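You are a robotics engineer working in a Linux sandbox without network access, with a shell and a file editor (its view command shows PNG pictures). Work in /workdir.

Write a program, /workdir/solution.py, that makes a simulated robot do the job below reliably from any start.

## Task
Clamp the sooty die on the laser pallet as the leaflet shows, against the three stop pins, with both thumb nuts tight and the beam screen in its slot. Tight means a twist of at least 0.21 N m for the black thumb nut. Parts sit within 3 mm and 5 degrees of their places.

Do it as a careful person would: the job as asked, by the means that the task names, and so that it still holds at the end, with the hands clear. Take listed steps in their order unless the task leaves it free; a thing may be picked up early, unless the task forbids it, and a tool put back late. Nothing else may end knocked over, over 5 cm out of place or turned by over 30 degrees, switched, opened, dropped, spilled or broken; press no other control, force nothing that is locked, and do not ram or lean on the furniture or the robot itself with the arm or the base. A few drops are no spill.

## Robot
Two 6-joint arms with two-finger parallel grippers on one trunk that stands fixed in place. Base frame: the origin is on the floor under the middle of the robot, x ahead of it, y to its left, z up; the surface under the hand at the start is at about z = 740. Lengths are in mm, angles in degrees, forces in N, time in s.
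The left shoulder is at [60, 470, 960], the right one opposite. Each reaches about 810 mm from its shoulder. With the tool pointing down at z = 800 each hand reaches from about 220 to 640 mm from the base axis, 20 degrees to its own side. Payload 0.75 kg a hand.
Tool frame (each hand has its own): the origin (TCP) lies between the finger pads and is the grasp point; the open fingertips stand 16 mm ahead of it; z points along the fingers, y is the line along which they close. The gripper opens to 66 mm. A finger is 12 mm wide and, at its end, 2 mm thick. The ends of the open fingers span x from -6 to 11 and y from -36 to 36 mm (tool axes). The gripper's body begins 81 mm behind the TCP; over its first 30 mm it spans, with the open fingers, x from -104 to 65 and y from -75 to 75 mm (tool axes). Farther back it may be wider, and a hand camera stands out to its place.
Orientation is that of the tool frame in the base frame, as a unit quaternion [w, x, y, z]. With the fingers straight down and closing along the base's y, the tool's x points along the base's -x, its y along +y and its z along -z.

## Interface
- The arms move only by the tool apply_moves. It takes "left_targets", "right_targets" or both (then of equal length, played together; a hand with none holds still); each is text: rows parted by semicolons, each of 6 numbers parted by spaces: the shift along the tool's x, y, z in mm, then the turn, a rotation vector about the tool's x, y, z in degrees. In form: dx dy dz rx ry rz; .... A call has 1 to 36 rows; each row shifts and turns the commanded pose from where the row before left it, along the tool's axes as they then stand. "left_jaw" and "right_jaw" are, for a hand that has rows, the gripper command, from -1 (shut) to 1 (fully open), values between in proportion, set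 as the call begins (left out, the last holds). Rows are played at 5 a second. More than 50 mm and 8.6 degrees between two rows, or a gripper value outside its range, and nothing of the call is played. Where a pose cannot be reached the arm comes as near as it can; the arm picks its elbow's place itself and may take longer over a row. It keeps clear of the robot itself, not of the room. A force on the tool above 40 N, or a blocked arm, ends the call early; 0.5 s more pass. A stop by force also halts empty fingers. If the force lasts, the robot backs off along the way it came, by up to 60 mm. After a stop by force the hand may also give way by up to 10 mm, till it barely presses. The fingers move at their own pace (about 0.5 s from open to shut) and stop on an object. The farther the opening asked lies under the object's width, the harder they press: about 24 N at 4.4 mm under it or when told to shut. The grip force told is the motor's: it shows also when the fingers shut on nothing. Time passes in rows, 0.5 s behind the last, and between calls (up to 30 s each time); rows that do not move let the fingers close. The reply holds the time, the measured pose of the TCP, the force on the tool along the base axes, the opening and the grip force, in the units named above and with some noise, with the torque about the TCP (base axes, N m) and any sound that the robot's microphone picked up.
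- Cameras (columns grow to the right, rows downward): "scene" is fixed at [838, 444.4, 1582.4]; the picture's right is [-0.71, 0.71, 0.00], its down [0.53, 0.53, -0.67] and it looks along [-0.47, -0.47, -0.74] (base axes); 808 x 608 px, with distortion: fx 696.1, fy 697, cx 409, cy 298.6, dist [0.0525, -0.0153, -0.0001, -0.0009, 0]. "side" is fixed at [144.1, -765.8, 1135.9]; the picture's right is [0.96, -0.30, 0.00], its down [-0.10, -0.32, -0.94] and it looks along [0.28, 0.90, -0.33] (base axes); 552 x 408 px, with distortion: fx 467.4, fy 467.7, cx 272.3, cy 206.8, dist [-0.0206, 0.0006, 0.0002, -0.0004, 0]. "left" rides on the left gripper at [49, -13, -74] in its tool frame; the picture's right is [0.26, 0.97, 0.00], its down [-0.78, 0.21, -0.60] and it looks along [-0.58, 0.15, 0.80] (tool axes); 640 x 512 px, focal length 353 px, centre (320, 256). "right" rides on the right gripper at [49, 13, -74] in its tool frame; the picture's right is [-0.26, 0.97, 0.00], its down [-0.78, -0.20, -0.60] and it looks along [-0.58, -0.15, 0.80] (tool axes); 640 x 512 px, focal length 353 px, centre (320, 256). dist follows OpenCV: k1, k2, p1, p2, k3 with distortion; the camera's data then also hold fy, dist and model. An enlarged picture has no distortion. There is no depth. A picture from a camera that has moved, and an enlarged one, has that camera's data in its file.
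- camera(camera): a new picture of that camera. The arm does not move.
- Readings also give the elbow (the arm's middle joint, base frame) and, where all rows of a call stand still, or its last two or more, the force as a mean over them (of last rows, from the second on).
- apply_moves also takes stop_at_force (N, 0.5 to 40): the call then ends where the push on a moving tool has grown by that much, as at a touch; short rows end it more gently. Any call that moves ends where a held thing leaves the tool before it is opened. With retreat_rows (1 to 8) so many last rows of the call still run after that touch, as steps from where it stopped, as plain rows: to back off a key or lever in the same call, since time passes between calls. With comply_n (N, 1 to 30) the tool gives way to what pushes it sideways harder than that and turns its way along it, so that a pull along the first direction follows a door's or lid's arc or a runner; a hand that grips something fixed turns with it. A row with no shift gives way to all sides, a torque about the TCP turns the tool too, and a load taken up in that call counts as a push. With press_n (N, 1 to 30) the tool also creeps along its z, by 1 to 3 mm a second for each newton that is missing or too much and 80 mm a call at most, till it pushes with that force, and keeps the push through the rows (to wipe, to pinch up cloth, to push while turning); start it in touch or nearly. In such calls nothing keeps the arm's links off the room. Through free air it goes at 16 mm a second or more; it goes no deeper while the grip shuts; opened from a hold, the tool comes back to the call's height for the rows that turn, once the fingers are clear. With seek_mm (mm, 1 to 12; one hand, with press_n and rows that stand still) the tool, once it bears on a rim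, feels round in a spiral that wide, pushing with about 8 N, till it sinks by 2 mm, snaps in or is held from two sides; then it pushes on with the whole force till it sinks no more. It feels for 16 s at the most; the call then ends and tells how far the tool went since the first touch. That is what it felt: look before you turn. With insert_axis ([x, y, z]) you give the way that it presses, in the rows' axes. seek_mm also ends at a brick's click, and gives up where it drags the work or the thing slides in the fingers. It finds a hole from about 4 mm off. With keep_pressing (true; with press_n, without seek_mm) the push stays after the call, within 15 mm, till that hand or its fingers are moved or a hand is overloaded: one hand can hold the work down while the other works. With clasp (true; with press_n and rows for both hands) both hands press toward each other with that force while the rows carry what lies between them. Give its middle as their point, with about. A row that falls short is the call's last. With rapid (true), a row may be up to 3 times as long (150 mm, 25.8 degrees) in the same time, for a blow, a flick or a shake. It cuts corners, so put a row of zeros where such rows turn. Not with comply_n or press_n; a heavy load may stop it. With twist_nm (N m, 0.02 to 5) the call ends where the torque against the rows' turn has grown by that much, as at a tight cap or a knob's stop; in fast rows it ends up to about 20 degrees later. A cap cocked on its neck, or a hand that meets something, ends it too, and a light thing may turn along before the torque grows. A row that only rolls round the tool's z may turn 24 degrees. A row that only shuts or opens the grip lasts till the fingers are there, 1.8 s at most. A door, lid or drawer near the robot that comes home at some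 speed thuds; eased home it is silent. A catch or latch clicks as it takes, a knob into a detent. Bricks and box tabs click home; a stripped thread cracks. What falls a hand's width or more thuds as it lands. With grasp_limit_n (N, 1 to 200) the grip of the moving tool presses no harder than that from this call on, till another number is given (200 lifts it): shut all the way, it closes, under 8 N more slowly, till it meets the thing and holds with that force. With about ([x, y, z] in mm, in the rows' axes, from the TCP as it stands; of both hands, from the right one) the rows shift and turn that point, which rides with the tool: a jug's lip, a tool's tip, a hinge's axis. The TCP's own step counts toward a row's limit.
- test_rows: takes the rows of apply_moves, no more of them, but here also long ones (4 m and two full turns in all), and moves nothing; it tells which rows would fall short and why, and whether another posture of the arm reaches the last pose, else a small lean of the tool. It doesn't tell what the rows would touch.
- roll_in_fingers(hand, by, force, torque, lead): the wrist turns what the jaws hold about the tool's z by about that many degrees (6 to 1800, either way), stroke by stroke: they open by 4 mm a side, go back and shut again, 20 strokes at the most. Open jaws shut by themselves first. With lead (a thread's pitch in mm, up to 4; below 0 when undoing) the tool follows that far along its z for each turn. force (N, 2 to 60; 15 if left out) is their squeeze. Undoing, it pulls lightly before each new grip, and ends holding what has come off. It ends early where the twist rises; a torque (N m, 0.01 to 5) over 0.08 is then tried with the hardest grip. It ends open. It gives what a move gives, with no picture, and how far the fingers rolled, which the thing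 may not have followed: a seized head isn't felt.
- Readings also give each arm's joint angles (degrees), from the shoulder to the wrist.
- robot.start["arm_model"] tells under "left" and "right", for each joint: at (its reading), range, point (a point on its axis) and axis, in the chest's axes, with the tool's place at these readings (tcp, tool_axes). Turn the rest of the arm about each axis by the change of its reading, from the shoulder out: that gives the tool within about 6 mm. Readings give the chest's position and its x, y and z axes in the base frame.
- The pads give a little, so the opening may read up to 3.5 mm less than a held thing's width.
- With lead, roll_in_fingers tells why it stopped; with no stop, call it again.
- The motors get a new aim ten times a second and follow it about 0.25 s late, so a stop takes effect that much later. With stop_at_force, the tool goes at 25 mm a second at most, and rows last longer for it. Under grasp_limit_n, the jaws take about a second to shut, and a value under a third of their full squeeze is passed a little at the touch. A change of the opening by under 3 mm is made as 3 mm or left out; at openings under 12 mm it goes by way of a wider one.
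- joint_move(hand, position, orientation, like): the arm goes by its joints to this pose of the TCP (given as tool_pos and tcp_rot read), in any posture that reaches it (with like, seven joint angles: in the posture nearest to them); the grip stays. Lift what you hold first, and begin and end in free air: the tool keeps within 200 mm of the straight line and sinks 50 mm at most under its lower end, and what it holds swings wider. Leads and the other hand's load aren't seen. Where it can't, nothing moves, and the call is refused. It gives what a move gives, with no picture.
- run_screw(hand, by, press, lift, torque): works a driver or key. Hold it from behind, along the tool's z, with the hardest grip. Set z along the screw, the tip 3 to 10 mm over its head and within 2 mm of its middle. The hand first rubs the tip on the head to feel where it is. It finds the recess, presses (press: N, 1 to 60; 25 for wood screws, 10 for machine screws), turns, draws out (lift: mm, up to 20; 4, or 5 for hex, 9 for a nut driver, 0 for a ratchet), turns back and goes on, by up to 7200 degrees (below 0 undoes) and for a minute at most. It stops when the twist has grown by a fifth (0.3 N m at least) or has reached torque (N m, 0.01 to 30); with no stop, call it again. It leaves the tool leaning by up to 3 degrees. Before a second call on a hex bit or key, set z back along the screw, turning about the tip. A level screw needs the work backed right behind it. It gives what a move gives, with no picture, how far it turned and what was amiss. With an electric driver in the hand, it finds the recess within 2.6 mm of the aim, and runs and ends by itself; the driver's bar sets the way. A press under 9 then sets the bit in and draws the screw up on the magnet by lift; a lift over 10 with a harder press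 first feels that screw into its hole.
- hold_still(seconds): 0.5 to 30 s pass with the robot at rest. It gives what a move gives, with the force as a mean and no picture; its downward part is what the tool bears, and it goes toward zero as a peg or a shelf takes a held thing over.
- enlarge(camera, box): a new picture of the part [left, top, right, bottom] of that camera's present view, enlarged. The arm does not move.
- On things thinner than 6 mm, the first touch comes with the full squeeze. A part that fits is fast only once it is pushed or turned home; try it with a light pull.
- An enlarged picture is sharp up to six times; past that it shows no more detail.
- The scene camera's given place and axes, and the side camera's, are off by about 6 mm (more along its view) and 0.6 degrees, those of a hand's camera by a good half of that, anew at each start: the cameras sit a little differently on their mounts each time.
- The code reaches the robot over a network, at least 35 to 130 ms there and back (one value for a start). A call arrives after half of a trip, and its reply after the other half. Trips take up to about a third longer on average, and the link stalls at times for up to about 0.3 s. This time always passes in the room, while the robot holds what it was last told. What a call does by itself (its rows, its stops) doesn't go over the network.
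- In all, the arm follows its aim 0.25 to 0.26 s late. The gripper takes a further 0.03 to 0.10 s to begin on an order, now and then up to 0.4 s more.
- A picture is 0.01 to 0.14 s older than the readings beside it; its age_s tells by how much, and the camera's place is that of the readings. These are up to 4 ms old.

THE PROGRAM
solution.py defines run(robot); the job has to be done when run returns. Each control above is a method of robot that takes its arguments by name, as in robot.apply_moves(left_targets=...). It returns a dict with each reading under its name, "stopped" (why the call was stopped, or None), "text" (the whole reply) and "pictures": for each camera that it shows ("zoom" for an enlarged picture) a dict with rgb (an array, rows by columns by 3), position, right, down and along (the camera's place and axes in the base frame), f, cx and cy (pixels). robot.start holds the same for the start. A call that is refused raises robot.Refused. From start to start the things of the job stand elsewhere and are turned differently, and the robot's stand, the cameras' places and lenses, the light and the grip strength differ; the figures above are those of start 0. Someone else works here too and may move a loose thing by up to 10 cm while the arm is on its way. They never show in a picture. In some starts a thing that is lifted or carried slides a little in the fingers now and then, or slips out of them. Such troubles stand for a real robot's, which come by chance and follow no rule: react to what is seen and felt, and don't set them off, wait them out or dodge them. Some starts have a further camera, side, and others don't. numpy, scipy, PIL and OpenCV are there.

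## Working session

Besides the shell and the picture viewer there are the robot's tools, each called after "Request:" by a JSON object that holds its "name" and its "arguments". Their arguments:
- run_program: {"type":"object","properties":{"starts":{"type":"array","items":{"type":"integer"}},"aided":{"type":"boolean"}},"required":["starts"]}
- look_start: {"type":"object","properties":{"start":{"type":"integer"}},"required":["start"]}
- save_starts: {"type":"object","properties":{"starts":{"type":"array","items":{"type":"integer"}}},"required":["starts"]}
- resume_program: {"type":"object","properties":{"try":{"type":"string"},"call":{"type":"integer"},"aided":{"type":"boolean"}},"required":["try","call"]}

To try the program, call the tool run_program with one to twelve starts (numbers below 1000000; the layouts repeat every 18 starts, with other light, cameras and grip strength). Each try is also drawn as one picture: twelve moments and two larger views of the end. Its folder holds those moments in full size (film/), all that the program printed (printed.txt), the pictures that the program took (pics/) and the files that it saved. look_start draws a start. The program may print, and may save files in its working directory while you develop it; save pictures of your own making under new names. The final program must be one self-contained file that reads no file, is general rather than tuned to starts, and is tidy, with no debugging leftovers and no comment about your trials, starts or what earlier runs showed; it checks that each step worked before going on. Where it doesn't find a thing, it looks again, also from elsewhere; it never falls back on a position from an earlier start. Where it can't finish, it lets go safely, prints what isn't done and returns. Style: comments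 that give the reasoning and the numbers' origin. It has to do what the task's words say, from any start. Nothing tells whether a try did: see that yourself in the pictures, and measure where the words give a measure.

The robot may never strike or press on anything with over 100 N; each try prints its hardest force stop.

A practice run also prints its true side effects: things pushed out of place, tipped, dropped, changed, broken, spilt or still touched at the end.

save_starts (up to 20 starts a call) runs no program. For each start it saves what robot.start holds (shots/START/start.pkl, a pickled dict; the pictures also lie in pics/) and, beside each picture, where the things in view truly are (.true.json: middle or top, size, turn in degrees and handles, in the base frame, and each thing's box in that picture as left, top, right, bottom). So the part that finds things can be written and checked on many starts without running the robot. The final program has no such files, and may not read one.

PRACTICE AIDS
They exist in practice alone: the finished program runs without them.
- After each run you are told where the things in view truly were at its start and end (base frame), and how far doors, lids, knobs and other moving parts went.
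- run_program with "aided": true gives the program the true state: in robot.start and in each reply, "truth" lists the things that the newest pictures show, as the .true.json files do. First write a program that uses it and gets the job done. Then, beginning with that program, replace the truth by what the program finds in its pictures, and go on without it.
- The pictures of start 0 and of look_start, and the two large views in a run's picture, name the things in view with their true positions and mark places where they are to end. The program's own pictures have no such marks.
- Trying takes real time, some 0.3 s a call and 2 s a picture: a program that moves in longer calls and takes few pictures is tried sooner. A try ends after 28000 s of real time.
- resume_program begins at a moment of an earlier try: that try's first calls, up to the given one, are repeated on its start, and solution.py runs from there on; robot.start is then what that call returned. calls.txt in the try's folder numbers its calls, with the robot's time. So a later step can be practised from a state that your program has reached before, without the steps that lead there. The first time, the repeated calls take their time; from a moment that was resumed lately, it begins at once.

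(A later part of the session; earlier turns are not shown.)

```bash
cd /workdir; wc -l src/*; cat src/00_head.py src/01_note.py src/10_geom.py src/20_view.py src/25_kit.py
```

```text
     9 src/00_head.py
    40 src/01_note.py
   235 src/10_geom.py
   292 src/20_view.py
   204 src/25_kit.py
   117 src/30_chain.py
   157 src/35_site.py
   192 src/40_arm.py
   129 src/45_hand.py
    85 src/50_find.py
   215 src/60_plan.py
   290 src/70_work.py
   164 src/80_job.py
  2129 total
import copy
import functools
import itertools

import cv2
import numpy as np
from scipy.spatial import ConvexHull
from scipy.spatial.transform import Rotation

import time as _time
np.set_printoptions(precision=2, suppress=True, linewidth=200)
_T0 = _time.time()
cv2.setNumThreads(1)
def note(*a):
    with open('notes.txt', 'a') as f:
        print('%5.0f %4.0f' % (_time.time() - _T0, _time.process_time()), *[('%.2f' % x if isinstance(x, (float, np.floating)) else x) for x in a], file=f)
def snap(name, view, items, others=()):
    im = view.rgb[:, :, ::-1].copy()
    for sh, T in items:
        pts, n = visible_edges(view, sh, T, others)
        if len(pts):
            px = view.project(pts); o, _ = edge_peaks(view, px, n, 3)
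            for u, g in zip(px, np.abs(o).min(1) < 1):
                cv2.circle(im, tuple(np.rint(u).astype(int).tolist()), 1, (0, 255, 0) if g else (255, 0, 255), -1)
    snap.n = getattr(snap, 'n', 0) + 1
    cv2.imwrite('s%03d_%s.jpg' % (snap.n, name.replace(' ', '_')), im); note('snap', snap.n, name)
import pickle as _pickle, io as _io
class Counting:
    def __init__(s, robot, n=0): s.r, s.n, s.start, s.Refused = robot, n, robot.start, robot.Refused
    def __getattr__(s, k):
        f = getattr(s.r, k)
        def g(**a):
            out = f(**a); s.n += 1; s.t = out.get('t', getattr(s, '_t', 0)); s._t = s.t; return out
        return g
    _t = 0
def _named():
    d = {k: v for k, v in globals().items() if isinstance(v, (Kind, Shape)) or isinstance(v, type) and v.__module__ == Kind.__module__}
    d.update({'SEAT%d' % i: x for i, x in enumerate(SEATS)}); return d
def checkpoint(job):
    names = {id(v): k for k, v in _named().items()}; robot = job.hands[0].robot; names[id(robot)] = 'robot'
    class P(_pickle.Pickler):
        def persistent_id(s, o): return names.get(id(o))
    with open('state%04d.pkl' % robot.n, 'wb') as f: P(f, 2).dump(job)
    note('CHECKPOINT', robot.n, robot._t)
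def restore(data, robot):
    names = dict(_named(), robot=Counting(robot))
    class U(_pickle.Unpickler):
        def persistent_load(s, k): return names[k]
    return U(_io.BytesIO(data)).load()
# ---------------------------------------------------------------------------
# Poses. Lengths are in mm, angles in degrees; a pose is a 4 x 4 matrix.
# ---------------------------------------------------------------------------

DEG = np.pi / 180
UP = np.array([0.0, 0.0, 1.0])


def rot_x(a):
    c, s = np.cos(a * DEG), np.sin(a * DEG)
    return np.array([[1, 0, 0], [0, c, -s], [0, s, c]])


def rot_y(a):
    c, s = np.cos(a * DEG), np.sin(a * DEG)
    return np.array([[c, 0, s], [0, 1, 0], [-s, 0, c]])


def rot_z(a):
    c, s = np.cos(a * DEG), np.sin(a * DEG)
    return np.array([[c, -s, 0], [s, c, 0], [0, 0, 1]])


def rot_vec(v):
    return cv2.Rodrigues(np.asarray(v, float) * DEG)[0]


def vec_rot(R):
    return Rotation.from_matrix(R).as_rotvec() / DEG


def pose(R=None, p=(0, 0, 0)):
    T = np.eye(4)
    if R is not None:
        T[:3, :3] = R
    T[:3, 3] = p
    return T


def shift(x=0.0, y=0.0, z=0.0):
    return pose(None, (x, y, z))


def inv(T):
    return pose(T[:3, :3].T, -T[:3, :3].T @ T[:3, 3])


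def apply(T, points):
    """The points moved by the pose T; with a stack of poses, by each of them."""
    if T.ndim > 2:
        return points @ np.swapaxes(T[..., :3, :3], -1, -2) + T[..., None, :3, 3]
    return np.asarray(points, float) @ T[:3, :3].T + T[:3, 3]


def step_between(A, B):
    """The shift and the rotation vector, in A's axes, that lead from A to B."""
    d = inv(A) @ B
    return np.r_[d[:3, 3], vec_rot(d[:3, :3])]


def stepped(A, step):
    return A @ pose(rot_vec(step[3:]), step[:3])


def turned_about(R, point):
    return pose(R, point - R @ point)


def norm(v):
    return np.sqrt(np.einsum("...i,...i", v, v, dtype=float))


def unit(v):
    return np.asarray(v, float) / np.maximum(norm(v), 1e-9)[..., None]


def angle_between(a, b):
    return np.arccos(np.clip(unit(a) @ unit(b), -1, 1)) / DEG


def pointing_down(azimuth, tilt=0.0, roll=0.0):
    """A tool that leans out towards azimuth by tilt; at roll 0 its camera looks that way too."""
    return rot_z(azimuth) @ rot_y(-tilt) @ rot_z(roll) @ rot_y(180)


def heading(v):
    return np.arctan2(v[1], v[0]) / DEG


def wrap(a, period=360):
    return (a + period / 2) % period - period / 2


def shortest_turn(a, b):
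    """The least rotation that takes the direction a to the direction b."""
    axis = np.cross(a, b)
    if norm(axis) < 1e-8:
        axis = np.cross(a, (0.6, 0.48, 0.64))
    return rot_vec(unit(axis) * angle_between(a, b))


# ---------------------------------------------------------------------------
# Shapes: convex solids, which hide things and can be hit, and the edges that
# a camera can see on them.
# ---------------------------------------------------------------------------

class Solid:
    """A convex body, kept as the planes n.x <= d and a ball round it."""

    def __init__(self, corners):
        corners = np.asarray(corners, float)
        planes = np.unique(ConvexHull(corners).equations.round(5), axis=0)
        self.n, self.d = planes[:, :3], -planes[:, 3]
        self.corners = corners
        self.middle = (corners.min(0) + corners.max(0)) / 2
        self.radius = norm(corners - self.middle).max()

    def distance(self, points):
        """Signed distance; near corners it errs on the small, safe side."""
        return (points @ self.n.T - self.d).max(-1)

    def skin(self, spacing):
        """The corners, and points about that far apart all over the faces."""
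        points = []
        for triangle in self.corners[ConvexHull(self.corners).simplices]:
            n = int(2 * norm(triangle - np.roll(triangle, 1, 0)).max() / spacing) + 1
            points.append(np.array([(i, j, n - i - j) for i in range(n + 1) for j in range(n + 1 - i)]) @ triangle / n)
        points = np.vstack(points)
        return np.vstack([self.corners, points[np.unique(np.rint(points / spacing), axis=0, return_index=True)[1]]])

    def hides(self, points, eye, grow):
        """Which points lie in or behind the body, grown by so many mm, as seen from eye."""
        ray, to_middle = points - eye, self.middle - eye
        reach = self.radius + 2 * max(grow, 0)
        hidden = ray @ to_middle > norm(ray) * np.sqrt(max(to_middle @ to_middle - reach ** 2, 0))
        hidden |= to_middle @ to_middle < reach ** 2
        if hidden.any():
            rate = self.n @ ray[hidden].T
            rate[rate == 0] = 1e-9
            t = (self.d + grow - self.n @ eye)[:, None] / rate
            hidden[hidden] = np.where(rate < 0, t, 0).max(0, initial=0) < np.where(rate > 0, t, 1).min(0, initial=1)
        return hidden


def box_corners(low, high):
    return np.array(list(itertools.product(*zip(low, high))), float)


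class Shape:
    def __init__(self, pitch=1.0):
        self.pitch = pitch      # spacing of the edge points
        self.solids = []
        self.walls = []         # round walls, whose outline depends on the view
        self.edges = np.zeros((0, 4, 3))   # point, tangent, normals of both faces

    def _add(self, *columns):
        self.edges = np.vstack([self.edges, np.stack(np.broadcast_arrays(*columns), 1)])

    def line(self, a, b, face_a=UP, face_b=UP):
        a, b = np.array(a, float), np.array(b, float)
        n = max(int(norm(b - a) / self.pitch), 2)
        u = np.linspace(0, 1, n + 2)[1:-1, None]
        self._add(a + u * (b - a), unit(b - a), np.array(face_a, float), np.array(face_b, float))
        return self

    def circle(self, centre, radius, face_a=(0, 1), face_b=(0, 1)):
        """The faces' normals are given as (outward, upward)."""
        a = np.linspace(0, 2 * np.pi, max(int(7 * radius / min(self.pitch, 1)), 16), endpoint=False)
        out = np.c_[np.cos(a), np.sin(a), 0 * a]
        self._add(centre + radius * out, np.cross(UP, out),
                  face_a[0] * out + face_a[1] * UP, face_b[0] * out + face_b[1] * UP)
        return self

    def rectangle(self, low, high, z):
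        c = [(low[0], low[1], z), (high[0], low[1], z), (high[0], high[1], z), (low[0], high[1], z)]
        for i in range(4):
            self.line(c[i - 1], c[i])
        return self

    def block(self, low, high):
        self.solids.append(Solid(box_corners(low, high)))
        return self

    def box(self, low, high, rounding=0.0):
        """A box and its twelve edges. A rounded edge is seen 0.3 of its radius inside."""
        ends, axes = np.array([low, high], float), np.eye(3)
        for k in range(3):
            i, j = (k + 1) % 3, (k + 2) % 3
            for u, v in itertools.product((0, 1), repeat=2):
                a, b = ends.copy()
                a[i] = b[i] = ends[u, i] - (2 * u - 1) * 0.3 * rounding
                a[j] = b[j] = ends[v, j] - (2 * v - 1) * 0.3 * rounding
                self.line(a, b, axes[i] * (2 * u - 1), axes[j] * (2 * v - 1))
        return self.block(ends[0] + 0.3 * rounding, ends[1] - 0.3 * rounding)

    def lathe(self, profile, at=(0, 0, 0)):
        """A convex body of revolution; profile is its (radius, z) from the foot up."""
        profile, at = np.array(profile, float), np.array(at, float)
        slope = unit(np.diff(profile, axis=0))
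        faces = [(0, -1)] + [(dz, -dr) for dr, dz in slope] + [(0, 1)]
        for k, (r, z) in enumerate(profile):
            self.circle(at + z * UP, r, faces[k], faces[k + 1])
        for (r0, z0), (r1, z1) in zip(profile, profile[1:]):
            if r0 == r1:
                self.walls.append((at, r0, z0, z1))
        a = np.linspace(0, 2 * np.pi, 16, endpoint=False)
        self.solids.append(Solid(np.vstack([at + np.c_[r * np.cos(a), r * np.sin(a), 0 * a + z]
                                            for r, z in profile])))
        return self

    def hides(self, points, eye, grow):
        hidden = np.zeros(len(points), bool)
        for solid in self.solids:
            hidden |= solid.hides(points, eye, grow)
        return hidden

    def distance(self, points):
        return np.min([solid.distance(points) for solid in self.solids], axis=0)

    def outline(self, eye):
        """The edge points that are seen from eye, and their tangents, in the shape's frame."""
        sight = unit(eye - self.edges[:, 0])
        facing = np.maximum(*np.einsum("ni,nfi->fn", sight, self.edges[:, 2:]))
        points, tangents = [self.edges[facing > 0.05, 0]], [self.edges[facing > 0.05, 1]]
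        for at, r, z0, z1 in self.walls:
            off = (eye - at)[:2]
            if norm(off) > 1.5 * r:
                z = np.linspace(z0, z1, int((z1 - z0) / min(self.pitch, 1)) + 3)[1:-1]
                for side in (-1, 1):
                    a = np.arctan2(off[1], off[0]) + side * np.arccos(r / norm(off))
                    points.append(at + np.c_[0 * z + r * np.cos(a), 0 * z + r * np.sin(a), z])
                    tangents.append(np.tile(UP, (len(z), 1)))
        points, tangents = np.vstack(points), np.vstack(tangents)
        seen = ~self.hides(points, eye, -0.12)
        return points[seen], tangents[seen]
# ---------------------------------------------------------------------------
# Pictures, and the fit of a shape's edges to them.
# ---------------------------------------------------------------------------

class View:
    """A picture without distortion, the camera's pose, and the fingers in front of it."""

    def __init__(self, picture, camera=None):
        rgb = np.asarray(picture["rgb"], np.uint8)
        self.f, self.centre = float(picture["f"]), np.array([picture["cx"], picture["cy"]], float)
        if picture.get("dist") is not None:
            K = np.array([[self.f, 0, self.centre[0]], [0, self.f, self.centre[1]], [0, 0, 1]])
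            lens = K.copy()
            lens[1, 1] = picture.get("fy", self.f)
            rgb = cv2.undistort(rgb, lens, np.asarray(picture["dist"], float), None, K)
        self.rgb = rgb
        self.size = np.array(rgb.shape[1::-1])
        self.smooth = cv2.GaussianBlur(rgb.astype(np.float32), (0, 0), 0.7)
        axes = np.array([picture["right"], picture["down"], picture["along"]], float).T
        self.stated = pose(Rotation.from_matrix(axes).as_matrix(), picture["position"])
        self.camera = self.stated if camera is None else camera
        self.fingers = []       # (shape, pose in the camera's frame)
        self._edges = {}

    def project(self, points):
        p = apply(inv(self.camera), points)
        return p[..., :2] / np.maximum(p[..., 2:], 1e-3) * self.f + self.centre - PIXEL_MIDDLE

    def rays(self, pixels):
        p = (np.asarray(pixels, float) + PIXEL_MIDDLE - self.centre) / self.f
        return np.concatenate([p, np.ones(p.shape[:-1] + (1,))], -1) @ self.camera[:3, :3].T

    def on_level(self, pixels, z):
        rays, eye = self.rays(pixels), self.camera[:3, 3]
        return eye + rays * ((z - eye[2]) / np.minimum(rays[..., 2:], -1e-3))

    def inside(self, pixels, margin=2):
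        return ((pixels >= margin) & (pixels < self.size - 1 - margin)).all(-1)

    def sees(self, points, others=(), grow=1.0):
        """Which points are in the picture, hidden neither by the fingers nor by the others."""
        points = np.atleast_2d(points)
        seen = self.inside(self.project(points), 3)
        covers = [(s, self.camera @ T, 1.0) for s, T in self.fingers] + [(s, T, grow) for s, T in others]
        for shape, T, extra in covers:
            if seen.any():
                back = inv(T)
                seen[seen] = ~shape.hides(apply(back, points[seen]), apply(back, self.camera[:3, 3]), extra)
        return seen

    def scale(self, point):
        """Pixels to the millimetre at a world point."""
        return self.f / max(apply(inv(self.camera), point)[2], 1)

    def cover(self, things):
        """A mask of the pixels in which these (shape, world pose) lie."""
        mask = np.zeros(self.rgb.shape[:2], np.uint8)
        for shape, T in things:
            for solid in shape.solids:
                corners = apply(T, solid.corners)
                if apply(inv(self.camera), corners)[:, 2].max() > 0:
                    pixels = np.clip(self.project(corners), -2e4, 2e4).astype(np.int32)
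                    cv2.fillConvexPoly(mask, cv2.convexHull(pixels), 1)
        return mask > 0

    def clear(self):
        """The pixels that the fingers leave free."""
        return ~self.cover([(shape, self.camera @ T) for shape, T in self.fingers])

    def without(self, things):
        """The same picture, with the pixels of these things left out of searches."""
        view = copy.copy(self)
< truncated lines 373-497 >
        for width in np.geomspace(reach * 0.7, max(reach * 0.25, 0.6), 7):
            # Each point is drawn to the steps near it, softly at first and then only to the nearest.
            miss = offsets - (J @ x)[:, None]
            pull = weights * np.exp(-0.5 * np.minimum((miss / width) ** 2, 60))
            total = pull.sum(1)
            aim = (pull * miss).sum(1) / np.maximum(total, 1e-9)
            # Neighbouring points err together: about eight of them count as one.
            w = total / (total + 0.15) / (8 * max(width, 0.5) ** 2)
            information = J.T @ (J * w[:, None]) + prior
            x += np.linalg.solve(information, J.T @ (w * aim) - prior @ (away + x))
        T = stepped(frame, x) @ to_anchor
        on_edge = np.abs(offsets - (J @ x)[:, None]).min(1) < 1.0
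        result = Fit(T, on_edge.mean(), int(on_edge.sum()), np.linalg.inv(information))
    return result


def edge_score(view, index, normals, blur):
    """How well each row of pixels lies on edges across the normals: 0 to 1."""
    way = np.rint(np.arctan2(normals[:, 1], normals[:, 0]) / np.pi * WAYS).astype(np.int32) % WAYS
    return view.edges(blur).take(index + way * np.int32(view.size.prod())).sum(-1) / (255 * len(normals))


def search_edges(view, shape, T, doubt, others=(), pivot=None, tries=4):
    """Poses within the doubt of T that match the picture best, by a narrowing random search."""
    pivot = T if pivot is None else pivot
    points, normals = visible_edges(view, shape, T, others, spacing=5.0)
    if len(points) < 8:
        return [T]
    pick = np.linspace(0, len(points) - 1, min(len(points), 200)).astype(int)
    points, normals = points[pick], normals[pick]
    local = apply(inv(pivot), points)
    doubt = np.asarray(doubt, float)
    J = pixel_jacobian(view, points, pivot) * doubt
    gram = np.einsum("nij,nik->jk", J, J) / len(J)
    gains, modes = np.linalg.eigh(gram)
    gains = np.sqrt(np.maximum(gains, 1e-9))      # pixels moved by one deviation of each mode
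    rng = np.random.default_rng(0)
    seeds, blur = np.zeros((1, 6)), float(np.clip(np.ceil(gains[-1] / 7), 1, 8))
    spread, number = np.ones(6) * 1.2, 4000
    while True:
        z = seeds[np.arange(number) % len(seeds)] + rng.normal(size=(number, 6)) * spread
        z[:len(seeds)] = seeds
        x = z @ modes.T * doubt
        turns = Rotation.from_rotvec(x[:, 3:] * DEG).as_matrix()
        moved = apply(pivot, local @ turns.transpose(0, 2, 1) + x[:, None, :3])
        score = edge_score(view, view.index(moved), normals, blur) - 0.004 * (z * z).sum(1)
        best = []
        rest = np.argsort(-score)[:400]
        while len(rest) and len(best) < 12:
            best.append(rest[0])
            rest = rest[norm((z[rest] - z[rest[0]]) * gains) > 1.5 * blur]
        seeds = z[best]
        if blur == 1 and number < 4000:
            return [stepped(pivot, x[k]) @ inv(pivot) @ T for k in best[:tries]]
        spread, number = np.minimum(1.2 * blur / gains, 0.7), 1800
        blur = max(float(np.floor(blur * 0.65)), 1.0)


def locate(views, shape, T, doubt, others=(), pivot=None, tries=3):
    """Search round T in the first view, then fit in all of them; the best fit wins."""
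    fits = [fit_edges(views, shape, start, doubt, others, pivot, (5, 3, 2), T)
            for start in [T] + search_edges(views[0], shape, T, doubt, others, pivot, tries)]
    return max(fits, key=lambda fit: fit.merit)


def grid(xs, ys, zs=(0,)):
    return np.array(list(itertools.product(xs, ys, zs)), float)


def scan(view, shape, turns, places, blur, count=60):
    """The edge score of the shape for each of the turns (rows) at each of the places (columns)."""
    scores = np.zeros((len(turns), len(places)))
    # Within a cell of 80 mm the camera sees about the same outline.
    cells = np.unique(np.floor((places - places.min(0))[:, :2] / 80), axis=0, return_inverse=True)[1].ravel()
    for cell in np.unique(cells):
        here = places[cells == cell]
        middle = here.mean(0)
        for k, R in enumerate(turns):
            points, normals = visible_edges(view, shape, pose(R, middle), None, 2.0)
            if len(points):
                pick = np.linspace(0, len(points) - 1, count).astype(int)
                scores[k, cells == cell] = edge_score(view, view.index(points[pick], here - middle), normals[pick], blur)
    return scores


def best_poses(scores, turns, places, apart, number):
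    """The best of a scan, each at least so far from the better ones, as (score, pose)."""
    best, turn = scores.max(0), scores.argmax(0)
    found = []
    while len(found) < number and best.max() > 0:
        k = best.argmax()
        found.append((best[k], pose(turns[turn[k]], places[k])))
        best[norm((places - places[k])[:, :2]) < apart] = 0
    return found
# ---------------------------------------------------------------------------
# The kit. The world's origin is the middle of the pallet's top; x points away
# from the robot, y to its left. Sizes are measured in the hand cameras' pictures.
# ---------------------------------------------------------------------------

BOARD_TOP, TABLE_TOP, TABLE_FRONT = -20.0, -32.0, -225.0
STUDS = [np.array([0.0, y, 63.4]) for y in (70, -70)]      # their tips
RIBS = np.array([(-114.0, -95, -12), (-114, -228, -12)])     # the straps are kept on these
SCREEN_RAILS = pose(rot_z(90), (48, -228, 15))      # the screen's pose in them
RINGS = [(38, 173), (38, 229), (38, 285), (-28, 191), (-28, 257)]


def pallet_shape():
    shape = Shape(1.5).box((-62.5, -120, BOARD_TOP), (62.5, 120, 0))
    for hole in ((32.3, 24), (32.3, -24), (0, 50.3), (0, 100), (0, -100)):
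        shape.circle(np.r_[hole, 0], 5.2)
    for y in (24, -24):
        shape.rectangle((-22.45, y - 6.55), (22.45, y + 6.55), 0)
    shape.rectangle((48.8, -60.4), (55.2, 60.4), 0)
    for stud in STUDS:
        shape.lathe([(4, 0), (4, stud[2] - 1), (3, stud[2])], stud * (1, 1, 0))
    return shape


def fixture_shape():
    """The pallet and the board under it."""
    shape = pallet_shape()
    shape.rectangle((-159, -319.5), (74.5, 319.5), BOARD_TOP - 0.5)
    shape.block((-159, -319.5, TABLE_TOP), (74.5, 319.5, BOARD_TOP - 0.5))
    for ring in RINGS:
        shape.lathe([(9.95, BOARD_TOP), (9.95, -10)], np.r_[ring, 0]).circle(np.r_[ring, -10], 5.75)
    for x in (38.4, 51.6):      # the rails that hold the beam screen
        shape.box((x, -268.4, BOARD_TOP), (x + 6, -188.4, -4.6))
    for x, y, z in RIBS:
        shape.block((x - 11, y - 20, BOARD_TOP), (x + 11, y + 20, z - 0.3))
    return shape


def finger_shape(side):
    """One finger in the tool's frame, with the gripper shut: a wedge and the knuckle behind it."""
    sections = [(16, -1, 8.9, -0.1, 1.9), (-14, -11.4, 19.3, 2.8, 15), (-40, -21, 33, 5, 28), (-72, -21, 28, 7, 29)]
    shape = Shape()
    for pair in zip(sections, sections[1:]):
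        shape.solids.append(Solid([(x, side * y, z) for z, x0, x1, y0, y1 in pair
                                   for x in (x0, x1) for y in (y0, y1)]))
    return shape


def fingertip_outline(opening):
    """The three edges of each fingertip that the hand's camera sees against the background."""
    shape, facing = Shape(0.7), unit((1, 0, -1))
    for side in (1, -1):
        for a, b in [((-1, -0.13, 16), (8.9, -0.13, 16)), ((-1, -0.13, 16), (-7.95, 1.8, -4)),
                     ((8.9, 1.9, 16), (12.9, 10.6, -4))]:
            shape.line(*[(x, side * (opening / 2 + y), z) for x, y, z in (a, b)], facing, facing)
    return shape


PALLET, FIXTURE = pallet_shape(), fixture_shape()
FINGERS = {side: finger_shape(side) for side in (1, -1)}


LEVEL = 3.0     # degrees; a fit gives a small part's tilt to about one


def is_level(R):
    return np.abs(R[2]).max() > np.cos(LEVEL * DEG)


class Kind:
    """A kind of part. Its frame lies in its middle, z up as it is fitted, x along its length.

    colour is its ranges of hue (degrees), saturation and value; rests are the ways it can stand
    or lie, the usual one first; turns are those that leave it the same, if it isn't round.
    """

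    def __init__(self, name, shape, colour, rests, turns=None):
        self.name, self.shape, self.colour, self.rests = name, shape, colour, rests
        self.round = turns is None
        self.turns = np.array([pose(R) for R in turns or [rot_z(a) for a in range(0, 360, 10)]])
        self.corners = np.vstack([solid.corners for solid in shape.solids])
        self.half = self.corners.max(0)
        self.skin = np.vstack([solid.skin(15) for solid in shape.solids])

    def foot(self, R):
        """How far its middle is over its lowest point, turned by R."""
        return -(self.corners @ R[2]).min()

    def levelled(self, T):
        """T made level where it is so within a fit's error; a lying round part gets its y level."""
        R = T[:3, :3]
        if self.round and abs(R[2, 2]) < np.cos(LEVEL * DEG):
            return T @ pose(rot_z(heading(R[2])))
        upmost = R[:, np.abs(R[2]).argmax()]
        return pose(shortest_turn(upmost * np.sign(upmost[2]), UP) @ R, T[:3, 3]) if is_level(R) else T

    def nearest_alike(self, T, to):
        """The pose that looks the same as T and is turned least from the pose to."""
        if self.round:
            return pose(shortest_turn(to[:3, 2], T[:3, 2]) @ to[:3, :3], T[:3, 3])
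        return max(T @ self.turns, key=lambda A: np.trace(A[:3, :3].T @ to[:3, :3]))

    def difference(self, A, B):
        """How far apart two poses of it are, in mm and in degrees."""
        step = step_between(A, self.nearest_alike(B, A))
        return norm(step[:3]), norm(step[3:])

    def headings(self, rest, step):
        """The rest turned about the vertical in steps of about so many degrees, none twice."""
        alike = lambda yaw: self.difference(pose(rest), pose(rot_z(yaw) @ rest))[1] < 1
        period = 0 if alike(90) else 180 if alike(180) else 360
        return [rot_z(a) @ rest for a in np.linspace(0, period, max(round(period / step), 1), endpoint=False)]


def turned_shape(height, *profiles):
    shape = Shape(0.5)
    for profile in profiles:
        shape.lathe(profile, (0, 0, -height / 2))
    return shape


def box_shape(half, rounding, holes=()):
    shape = Shape(0.8).box(-np.array(half), half, rounding)
    for x, radius, face in holes:
        shape.circle(np.array([x, 0, face * half[2]]), radius, (0, face), (0, face))
    return shape


SHANK = [(3.6, 0), (5, 1.4), (5, 12)]
HALF_TURNS = [np.eye(3), rot_z(180), rot_x(180), rot_y(180)]
STUD_HOLE = -2.3        # where along a strap; the hole for the post's peg is 30 farther

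AS_FITTED, ON_SIDE, ON_END, UPSIDE_DOWN = np.eye(3), rot_x(90), rot_y(90), rot_x(180)
LEANING = rot_y(24)     # a bar with one end on the board and the other on the table

PIN = Kind("stop pin", turned_shape(38, SHANK, [(8, 12), (8, 36.5), (6.5, 38)]),
           ((-22, 22), (0.42, 1), (0.08, 1)), (AS_FITTED, ON_SIDE, UPSIDE_DOWN))
POST = Kind("heel post", turned_shape(53, SHANK, [(9, 12), (9, 45.6), (8.6, 46)], [(3, 46), (3, 51.4), (1.4, 53)]),
            ((-180, 180), (0, 0.6), (0, 1)), (AS_FITTED, ON_SIDE))      # a mirror: any pale colour
NUT = Kind("thumb nut", turned_shape(15, [(9, 0), (9, 4)], [(14.6, 4), (14.6, 14.4), (14, 15)])
           .circle(7.5 * UP, 4.3).circle(-7.5 * UP, 5.2, (0, -1), (0, -1)),
           ((-180, 180), (0, 0.6), (0, 0.38)), (AS_FITTED, ON_SIDE, UPSIDE_DOWN))
BAR = Kind("rest bar", box_shape((22, 6, 10.5), 0.4),
           ((26, 62), (0.55, 1), (0.12, 1)), (AS_FITTED, ON_SIDE, LEANING, ON_END), HALF_TURNS)
DIE = Kind("die", box_shape((42, 24, 9), 0.6, [(16, 11.45, 1), (-16, 11.45, 1)]),
           ((-180, 180), (0, 0.3), (0, 0.46)), (AS_FITTED, UPSIDE_DOWN, ON_SIDE, ON_END), HALF_TURNS[:2])
STRAP = Kind("strap clamp", box_shape((39, 12, 6), 0.4, [(STUD_HOLE + dx, r, face) for face in (1, -1)
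                                                        for dx, r in ((0, 5), (30, 4.1))]),
             ((-165, -115), (0.3, 1), (0.05, 1)), (AS_FITTED, ON_SIDE, ON_END), HALF_TURNS[::2])
SCREEN = Kind("beam screen", box_shape((60, 3, 35), 1.1),
              ((95, 165), (0.3, 1), (0.05, 1)), (AS_FITTED, ON_SIDE), HALF_TURNS)

# In N, as the arm bears them; the small parts' weight is lost in the joints' friction.
WEIGHTS = {DIE: 5.0, STRAP: 1.5}


class Seat:
    """Where a part is put. On its way down it can first catch on something entry mm higher.

    lead is the point of it that has to find its way in. It comes down off its place by aside and
    turned about that point by rock, and once past the entry goes as far over to the other side.
    The task allows 3 mm and 5 degrees; slack leaves room for what a picture can be off by.
    """

    def __init__(self, kind, T, entry=0, lead=None, aside=(0, 0), rock=(0, 0, 0), slack=(2.2, 3.8)):
        self.kind, self.pose, self.entry, self.slack = kind, T, entry, slack
        self.aside, self.rock = np.array(aside), np.array(rock)
        self.lead = apply(T, -kind.foot(T[:3, :3]) * T[2, :3] if lead is None else lead)

    def way_in(self):
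        """The motions that take the part from its place to each step of its way there, and beyond.

        The steps are so short that catching on a rim does no harm.
        """
        steps = [(self.entry + z, 1, 1) for z in (3, 1, -1, -3)]
        if self.aside.any():
            steps += [(self.entry - 3.5, side, 1) for side in (0, -1)]
        if self.rock.any():
            steps += [(self.entry - 3.7, -1, share) for share in (0.6, 0.25, 0)]
        steps += [(z, -0.7, 0) for z in np.arange(self.entry - 5.5, -7.5, -2.5)]
        return [shift(*side * self.aside, z) @ turned_about(rot_vec(share * self.rock), self.lead)
                for z, side, share in steps]

    def holds(self, T):
        return all(np.less(self.kind.difference(self.pose, T), self.slack))

    def __str__(self):
        return f"the {self.kind.name} at ({self.pose[0, 3]:.0f}, {self.pose[1, 3]:.0f}) on the pallet"


THREAD_START, NUT_HOME, THREAD_PITCH = 61.5, 53.6, 1.25     # heights of a nut's middle; an M8 thread

# The leaflet's steps, in its order. The nuts are tightened before the last one.
SEATS = [
    *(Seat(PIN, shift(x, y, 7), 12) for x, y in ((32.3, 24), (32.3, -24), (0, 50.3))),
    # Pockets and slot leave under half a millimetre: one end goes in first and feels for its wall.
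    *(Seat(BAR, shift(0, y, 5.5), 5, (-22, 0, -10.5), (2.2, 0), (0, -10, 0)) for y in (24, -24)),
    # The die comes down clear of the pins' heads and then goes over against them; it touches at 0.3.
    Seat(DIE, pose(rot_z(90), (0.5, 0.5, 25)), 11, aside=(-1.6, -1.6), slack=(1.7, 2)),
    *(Seat(POST, shift(0, y, 14.5), 12) for y in (100, -100)),
    *(Seat(STRAP, pose(rot_z(a)) @ shift(70 - STUD_HOLE, 0, 40), 29.5, (STUD_HOLE, 0, -6)) for a in (90, -90)),
    *(Seat(NUT, shift(0, y, THREAD_START), 9.5, slack=(2.2, 8)) for y in (70, -70)),
    Seat(SCREEN, pose(rot_z(90), (52, 0, 23)), 12, (-60, 0, -35), (0, 3.5), (5, 0, 0)),
]
```

```bash
cd /workdir; cat src/40_arm.py src/45_hand.py
```

```text
# ---------------------------------------------------------------------------
# Moving an arm whose joints are soft and stick, and looking with its camera.
# ---------------------------------------------------------------------------

PICTURE = np.array([640, 512])
FULL_OPENING = 66.0


class Trouble(Exception):
    """A step went wrong in a way that a fresh look and another try may mend."""


class Hopeless(Exception):
    """The job cannot go on."""


class Arm(Chain):
    # A joint slides once its aim leads it by this much (degrees), and gravity pulls the
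    # shoulder and the elbow down by SAG for each forearm's length of lever. Both are
    # first guesses from free moves; the leads are learnt anew as the arm works.
    FRICTION = np.array([0.12, 1.12, 0.37, 0.1, 0.15, 0.13])
    SAG = np.array([0, 0.9, 0.36, 0, 0, 0])
    STIFFNESS = np.array([4500.0, 3000.0])      # N mm a degree, of shoulder and elbow
    LIFTS = 11.9        # N m that the shoulder is sure to raise; it holds and lowers far more

    def __init__(self, robot, side):
        super().__init__(1 if side == "right" else -1)
        self.robot, self.side = robot, side
        self.band, self.bias = self.FRICTION.copy(), np.zeros(6)
        self.load = 0.0                 # N that the hand carries
        self.aim_known = False
        self._read(robot.start)
        self.aim = self.q.copy()        # the joints of the commanded pose
        self.goal = self.q.copy()       # the joints at which the arm was last meant to be
        first = View(robot.start["pictures"][side])
        self.focal = first.f
        self.mount = self.stated_mount = inv(self.forward(self.q)) @ first.stated

    def _read(self, reply):
        self.reply = reply
        w, x, y, z = reply[self.side + "_tcp_rot"]
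        self.q = self.inverse(pose(Rotation.from_quat((x, y, z, w)).as_matrix(), reply[self.side + "_tool_pos"]))
        self.opening = reply[self.side + "_gripper_width"]
        self.force = np.array(reply.get(self.side + "_mean force", reply[self.side + "_wrist_force"]))

    @property
    def tool(self):
        return self.true_pose(self.q)

    def aim_for(self, q, way):
        """The aim that takes the joints to q when they move the given ways (-1 to 1; 0 holds them)."""
        aim = q + self.bias + way * self.band - self.SAG * self.bending(q)
        elbow, _, T = self.links(q)
        aim[1:3] -= self.load * norm(T[:2, 3] - np.array([self.shoulder, elbow])[:, :2]) / self.STIFFNESS
        aim[2] = max(aim[2], CRANK + 6)
        return aim

    def play(self, aims, opening=None, **options):
        """Command these joint aims, a row each (more where a row would be too long)."""
        rows = []
        for aim in aims:
            step = step_between(self.forward(self.aim), self.forward(aim))
            count = int(max(norm(step[:3]) / 44, norm(step[3:]) / 8, np.abs(aim - self.aim).max() / 12)) + 1
            poses = [self.forward(q) for q in np.linspace(self.aim, aim, count + 1)]
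            rows += [step_between(a, b) for a, b in zip(poses, poses[1:])]
            self.aim = aim
        if opening is not None:
            options[self.side + "_jaw"] = float(np.clip(2 * opening / FULL_OPENING - 1, -1, 1))
        for first in range(0, len(rows), 36):
            text = ";".join(" ".join(f"{v:.4f}" for v in row) for row in rows[first:first + 36])
            self._read(self.robot.apply_moves(**{self.side + "_targets": text}, **options))
            if self.reply["stopped"]:
                # After a stop the robot commands the pose that it measures.
                self.aim, self.goal, self.aim_known = self.q.copy(), self.q.copy(), False
                raise Trouble(f"the {self.side} arm was stopped: {self.reply['stopped']}")

    def reset_aim(self):
        """Rows only add to the commanded pose; a joint move, in free air, sets it outright."""
        T = self.forward(self.aim)
        x, y, z, w = Rotation.from_matrix(T[:3, :3]).as_quat().tolist()
        try:
            self._read(self.robot.joint_move(hand=self.side, position=T[:3, 3].tolist(), orientation=[w, x, y, z],
                                             like=list(self.reply[self.side + "_joint angles"])))
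            self.aim_known = True
        except self.robot.Refused:
            pass

    def moment(self, q, load):
        """What the weight of the arm's three links and of a load puts on the shoulder, in N m."""
        upper, fore = (q[..., 1] + CRANK) * DEG, (q[..., 1] + q[..., 2]) * DEG
        roll, pitch = q[..., 3] * DEG, q[..., 4] * DEG
        hand = np.sin(fore) * np.cos(pitch) + np.cos(fore) * np.sin(pitch) * np.cos(roll)
        return (6.6 + 0.3 * load) * np.sin(upper) + (3.9 + 0.3 * load) * np.sin(fore) + (0.7 + 0.2 * load) * hand

    def bearable(self, q, before):
        """q; but a shoulder that is too laden to rise stays, and the tool leans in to reach the same point."""
        if q[1] >= before[1] or self.moment(before, self.load) < self.LIFTS:
            return q
        T, axis = self.forward(q), rot_z(self.sign * q[0])[:, 1]
        leaning = self.inverse(np.array([turned_about(rot_vec(a * axis), T[:3, 3]) @ T for a in np.arange(0, 50, 0.1)]))
        q = leaning[np.abs(leaning[:, 1] - before[1]).argmin()]
        return np.r_[q[0], before[1], q[2:]]

    def follow(self, path, rest=True, learn=True, **options):
        """Take the joints along path, a row for each point, each joint led the way it has to go."""
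        aims, before, way = [], self.q, np.zeros(6)
        for q in path:
            q = self.bearable(q, before)
            # A change under 0.04 degrees is lost in the readings' rounding.
            way = np.clip((q - before) / 0.12, -1, 1) * (np.abs(q - before) > 0.04)
            aims.append(self.aim_for(q, way))
            before = q
        self.goal = before
        if rest:
            # Left leading, shoulder and elbow would creep on by up to 0.4 mm a second.
            aims += [aims[-1]] * 2 + [self.aim_for(self.goal, way * (1, 0, 0, 1, 1, 1))]
        self.play(aims, **options)
        if learn:
            # With the wrist nearly straight, its two rolls can't be told apart.
            telling = (np.abs(way) > 0.7) & ((abs(self.q[4]) > 20) | (np.arange(6) < 3))
            miss = np.clip(self.goal - self.q, -0.6, 0.6) * telling
            self.bias = np.clip(self.bias + 0.2 * miss, -2 * self.FRICTION, 2 * self.FRICTION)
            self.band = np.clip(self.band + 0.1 * miss * way, 0.6 * self.FRICTION, 1.4 * self.FRICTION)

    def line(self, here, there, pace):
        """The joints along a straight line between two world poses, pace mm apart at most."""
        step, path = step_between(here, there), []
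        for share in np.linspace(0, 1, int(max(norm(step[:3]) / pace, norm(step[3:]) / 7)) + 2)[1:]:
            T = stepped(here, step * share)
            path.append(self.joints_for(T))
        return path

    def glide(self, T, pace=30.0, **options):
        self.follow(self.line(self.true_pose(self.goal), T, pace), **options)

    def settle(self, T, point, across, height=1.5, turn=0.8, tries=8):
        """Bring the tool to T, till that point of its frame is within so many mm of its place."""
        for _ in range(tries):
            miss = apply(self.tool, point) - apply(T, point)
            angle = norm(step_between(T, self.tool)[3:])
            note("settle", self.side, miss, angle, self.joints_for(T) - self.q)
            if norm(miss[:2]) < across and abs(miss[2]) < height and angle < turn:
                return True
            self.follow([self.joints_for(T)])
        return False

    def grip(self, opening):
        self.play([self.aim] * 2, opening)

    def look(self, at=None, size=None):
        """A picture from the hand's camera; enlarged on a ball of that size round a world point."""
        if at is None:
            picture = self.robot.camera(camera=self.side)["pictures"][self.side]
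        else:
            p = apply(inv(self.tool @ self.mount), at)
            span = np.clip(self.focal * size / p[2], PICTURE[1] / 6, PICTURE[1]) * PICTURE / PICTURE[1]
            corner = np.clip(self.focal * p[:2] / p[2] + PICTURE / 2 - span / 2, 0, PICTURE - span)
            box = [int(v) for v in (*corner, *(corner + span))]
            picture = self.robot.enlarge(camera=self.side, box=box)["pictures"]["zoom"]
        view = View(picture)
        # The picture's own pose is given more finely than the tool's reading, and is newer.
        view.q = self.q = self.inverse(view.stated @ inv(self.stated_mount))
        view.camera = self.tool @ self.mount
        view.fingers = [(shape, inv(self.mount) @ shift(y=side * self.opening / 2)) for side, shape in FINGERS.items()]
        return view

    def calibrate(self, view, target, others):
        """Correct the arm's model by where the picture shows the target. Tells if it could."""
        doubt = self.move_on(view.q)
        T = self.true_pose(view.q)
        view.camera = T @ self.mount
        fit = fit_edges([view], target, np.eye(4), (3, 3, 3, 1, 1, 1), others, T, (6, 3, 2))
        if doubt.max() > 2 or fit.share < 0.6:
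            fit = locate([view], target, np.eye(4), np.clip(doubt, [2] * 3 + [0.5] * 3, [12] * 3 + [3] * 3), others, T)
        # Close over a stud little else of the pallet shows, and that little has to fit well.
        good = fit.share > 0.55 and fit.count > 60 or fit.share > 0.8 and fit.count > 15
        note("calibrate", self.side, fit.share, fit.count, step_between(T, inv(fit.pose) @ T), doubt)
        if good:
            self.learn(inv(fit.pose) @ T, fit.spread)
            view.camera = self.true_pose(view.q) @ self.mount
        return good

    def find_fingers(self):
        """The camera sits up to 10 mm off its stated place; the fingertips in its picture show where."""
        self.grip(36)
        view = self.look(apply(self.tool, (0, 0, 8)), 70)
        view.camera, view.fingers = self.stated_mount, []
        fit = locate([view], fingertip_outline(self.opening), np.eye(4), (4, 4, 5, 0.3, 0.3, 0.3), pivot=view.camera)
        note("fingers", self.side, fit.share, fit.count, fit.pose[:3, 3])
        if fit.share > 0.8:
            self.mount = inv(fit.pose) @ view.camera
        return fit.share > 0.8
# ---------------------------------------------------------------------------
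# Getting about: what a pose costs an arm, ways over things, places to look from.
# ---------------------------------------------------------------------------

# Readings within which poses are planned: the joints' ranges less what the aims lead by. The
# elbow stays well bent and the wrist off straight, where small moves take large joint travel.
LOWEST = np.array([-100, -60, 34, -110, 12, -168])
HIGHEST = np.array([170, 67, 150, 110, 120, 168])
# Where the hand's camera sees a thing best: amid the half of its picture that the fingers leave free.
SIGHT = unit((0, -0.38, 1))
OVER_LOOSE_PARTS = 60       # the screen in its rails reaches up to 50, a standing post to 33


def strain(q):
    """0 well inside the joints' ranges, up to 3 for each joint near an end, infinite outside."""
    spare = np.minimum(q - LOWEST, HIGHEST - q) / (10, 6, 14, 15, 12, 15)
    return np.where(spare < 0, np.inf, 3 * np.clip(1 - spare, 0, 1) ** 2).sum(-1)


class Hand(Arm):
    def __init__(self, robot, side, site):
        super().__init__(robot, side)
        self.site = site
        self.part, self.hold = None, None       # what it holds, and that part's pose in the tool's frame
        self.width = 0.0                        # of that part, between the pads
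        self.parked, self.watching = False, None
        self.parking = self.inverse(pose(pointing_down(0), (290, -430 * self.sign, 1010)))

    def body(self):
        """Fingers, gripper and forearm as (shape, world pose)."""
        elbow, wrist, _ = self.links(self.q + self._offsets(self.q, self.state))
        forearm = Shape().block((-45, -45, 0), (45, 45, FOREARM))
        return ([(shape, self.tool @ shift(y=side * self.opening / 2)) for side, shape in FINGERS.items()]
                + [(GRIPPER, self.tool), (forearm, self.stand() @ pose(shortest_turn(UP, wrist - elbow), elbow))])

    def outward(self, point):
        return heading(point - apply(self.stand(), self.shoulder))

    def cloud(self, laden=True):
        """Points all over the hand and what it holds, in the tool's frame."""
        held = [apply(self.hold, self.part.kind.skin)] if self.part and laden else []
        return np.vstack([GRIPPER_SKIN, finger_points(self.opening)[::3], finger_points(FULL_OPENING)[::3], *held])

    def travel(self, T, opening=None):
        """Straight up, across by the joints 20 mm clear of everything, and straight down to T."""
        heights, cloud, start = self.site.heights(self, self.part), self.cloud(), self.true_pose(self.goal)
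        for level in range(OVER_LOOSE_PARTS, 330, 25):
            ends = [shift(z=max(level - apply(E, cloud)[:, 2].min(), 0)) @ E for E in (start, T)]
            first, last = (self.joints_for(E) for E in ends)
            count = int(max(np.abs(last - first).max() / 6, norm(step_between(*ends)[:3]) / 40)) + 1
            # Short first and last steps keep the arm, which trails its aim, from cutting the corners.
            swing = [first + (last - first) * k / count for k in (0, 0.3, *range(1, count), count - 0.3, count)]
            if heights.gap(apply(np.array([self.true_pose(q) for q in swing]), cloud), 20).min() > 20:
                break
        else:
            raise Trouble(f"the {self.side} hand finds no free way")
        self.parked, self.watching = False, None
        self.follow(self.line(start, ends[0], 25)[:-1] + swing + self.line(ends[1], T, 20), opening=opening)

    def park(self):
        """Wait high up on its own side, out of the other hand's way."""
        if not self.parked:
            self.travel(self.true_pose(self.parking))
            if not self.aim_known:
                self.reset_aim()
            self.parked = True

    def look_from(self, point, distance=250, tilt=15, roll=0, facing=None):
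        """Go where the camera sees the point, as near to the wished distance and angles as there is room.

        facing is the heading in which to look; left out, it is outward from the shoulder.
        """
        facing = self.outward(point) if facing is None else facing
        poses, costs = [], []
        for farther, lean, turn, swing in itertools.product(
                (0, 40, 80, 130), (-15, 0, 15, 30, 45), (-60, -30, 0, 30, 60), (-60, -30, 0, 30, 60)):
            R = pointing_down(facing + swing, lean, roll + turn)
            poses.append(pose(R, point - R @ apply(self.mount, SIGHT * (distance + farther))))
            costs.append(farther / 30 + abs(lean - tilt) / 12 + abs(turn) / 25 + abs(swing) / 20)
        poses = np.array(poses)
        costs = costs + strain(self.joints_for(poses))
        points = apply(poses, self.cloud())
        too_low = points[..., 2].min(1) < OVER_LOOSE_PARTS + 20
        heights = self.site.heights(self, self.part)
        # Never over the other hand, which has to be free to rise.
        costs[too_low | (heights.level(points, 20).max(1) > 150) | (heights.gap(points, 20) < 30)] = np.inf
        if np.isinf(costs.min()):
            raise Trouble(f"the {self.side} hand finds no place to look from")
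        self.travel(poses[costs.argmin()])

    def take_view(self, target=FIXTURE):
        """A picture, and by it a new correction of the arm's model."""
        view = self.look()
        view.calibrated = self.calibrate(view, target, self.site.covers(self))
        return view

    def find_pallet(self):
        """Search a picture for the pallet, wherever it may be, and tie the arm's model to it."""
        view = self.look()
        turns = [rot_z(a) for a in range(-20, 21, 4)]
        places = grid(np.arange(-150, 151, 6), np.arange(-210, 211, 6), (-20, 0, 20))
        found = best_poses(scan(view, PALLET, turns, places, 3, 120), turns, places, 15, 5)
        fit = max((locate([view], FIXTURE, T, (8, 8, 14, 3, 3, 3), tries=2) for _, T in found),
                  key=lambda fit: fit.merit)
        note("pallet", self.side, fit.share, fit.count, step_between(np.eye(4), fit.pose))
        # The true pose has over 0.8 of its edge points on edges, false ones 0.6 at most.
        if fit.share < 0.7 or fit.count < 150:
            return False
        self.move_on(view.q)
        self.learn(inv(fit.pose) @ self.tool, np.diag([2.0] * 3 + [0.5] * 3) ** 2)
        return True

    def get_ready(self):
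        """Learn where the camera, the pallet and the joints truly are. Gives the pictures taken."""
        fingers_seen = False
        for y, roll in ((0, 0), (100, 30), (-100, -30), (0, 60), (0, -60)):
            self.look_from(np.array([0.0, y, 0.0]), 330, 5, roll)
            fingers_seen = fingers_seen or self.find_fingers()
            self.grip(FULL_OPENING)
            if fingers_seen and self.find_pallet():
                break
        else:
            raise Hopeless(f"the {self.side} hand's camera does not find the pallet")
        # Rolls and leans that differ widely tell the joints' offsets apart.
        views = []
        for distance, tilt, roll in ((280, 10, 0), (240, 20, -70), (240, 5, 70), (230, 35, 0)):
            self.look_from(np.zeros(3), distance, tilt, roll)
            views.append(self.take_view())
        return views
```

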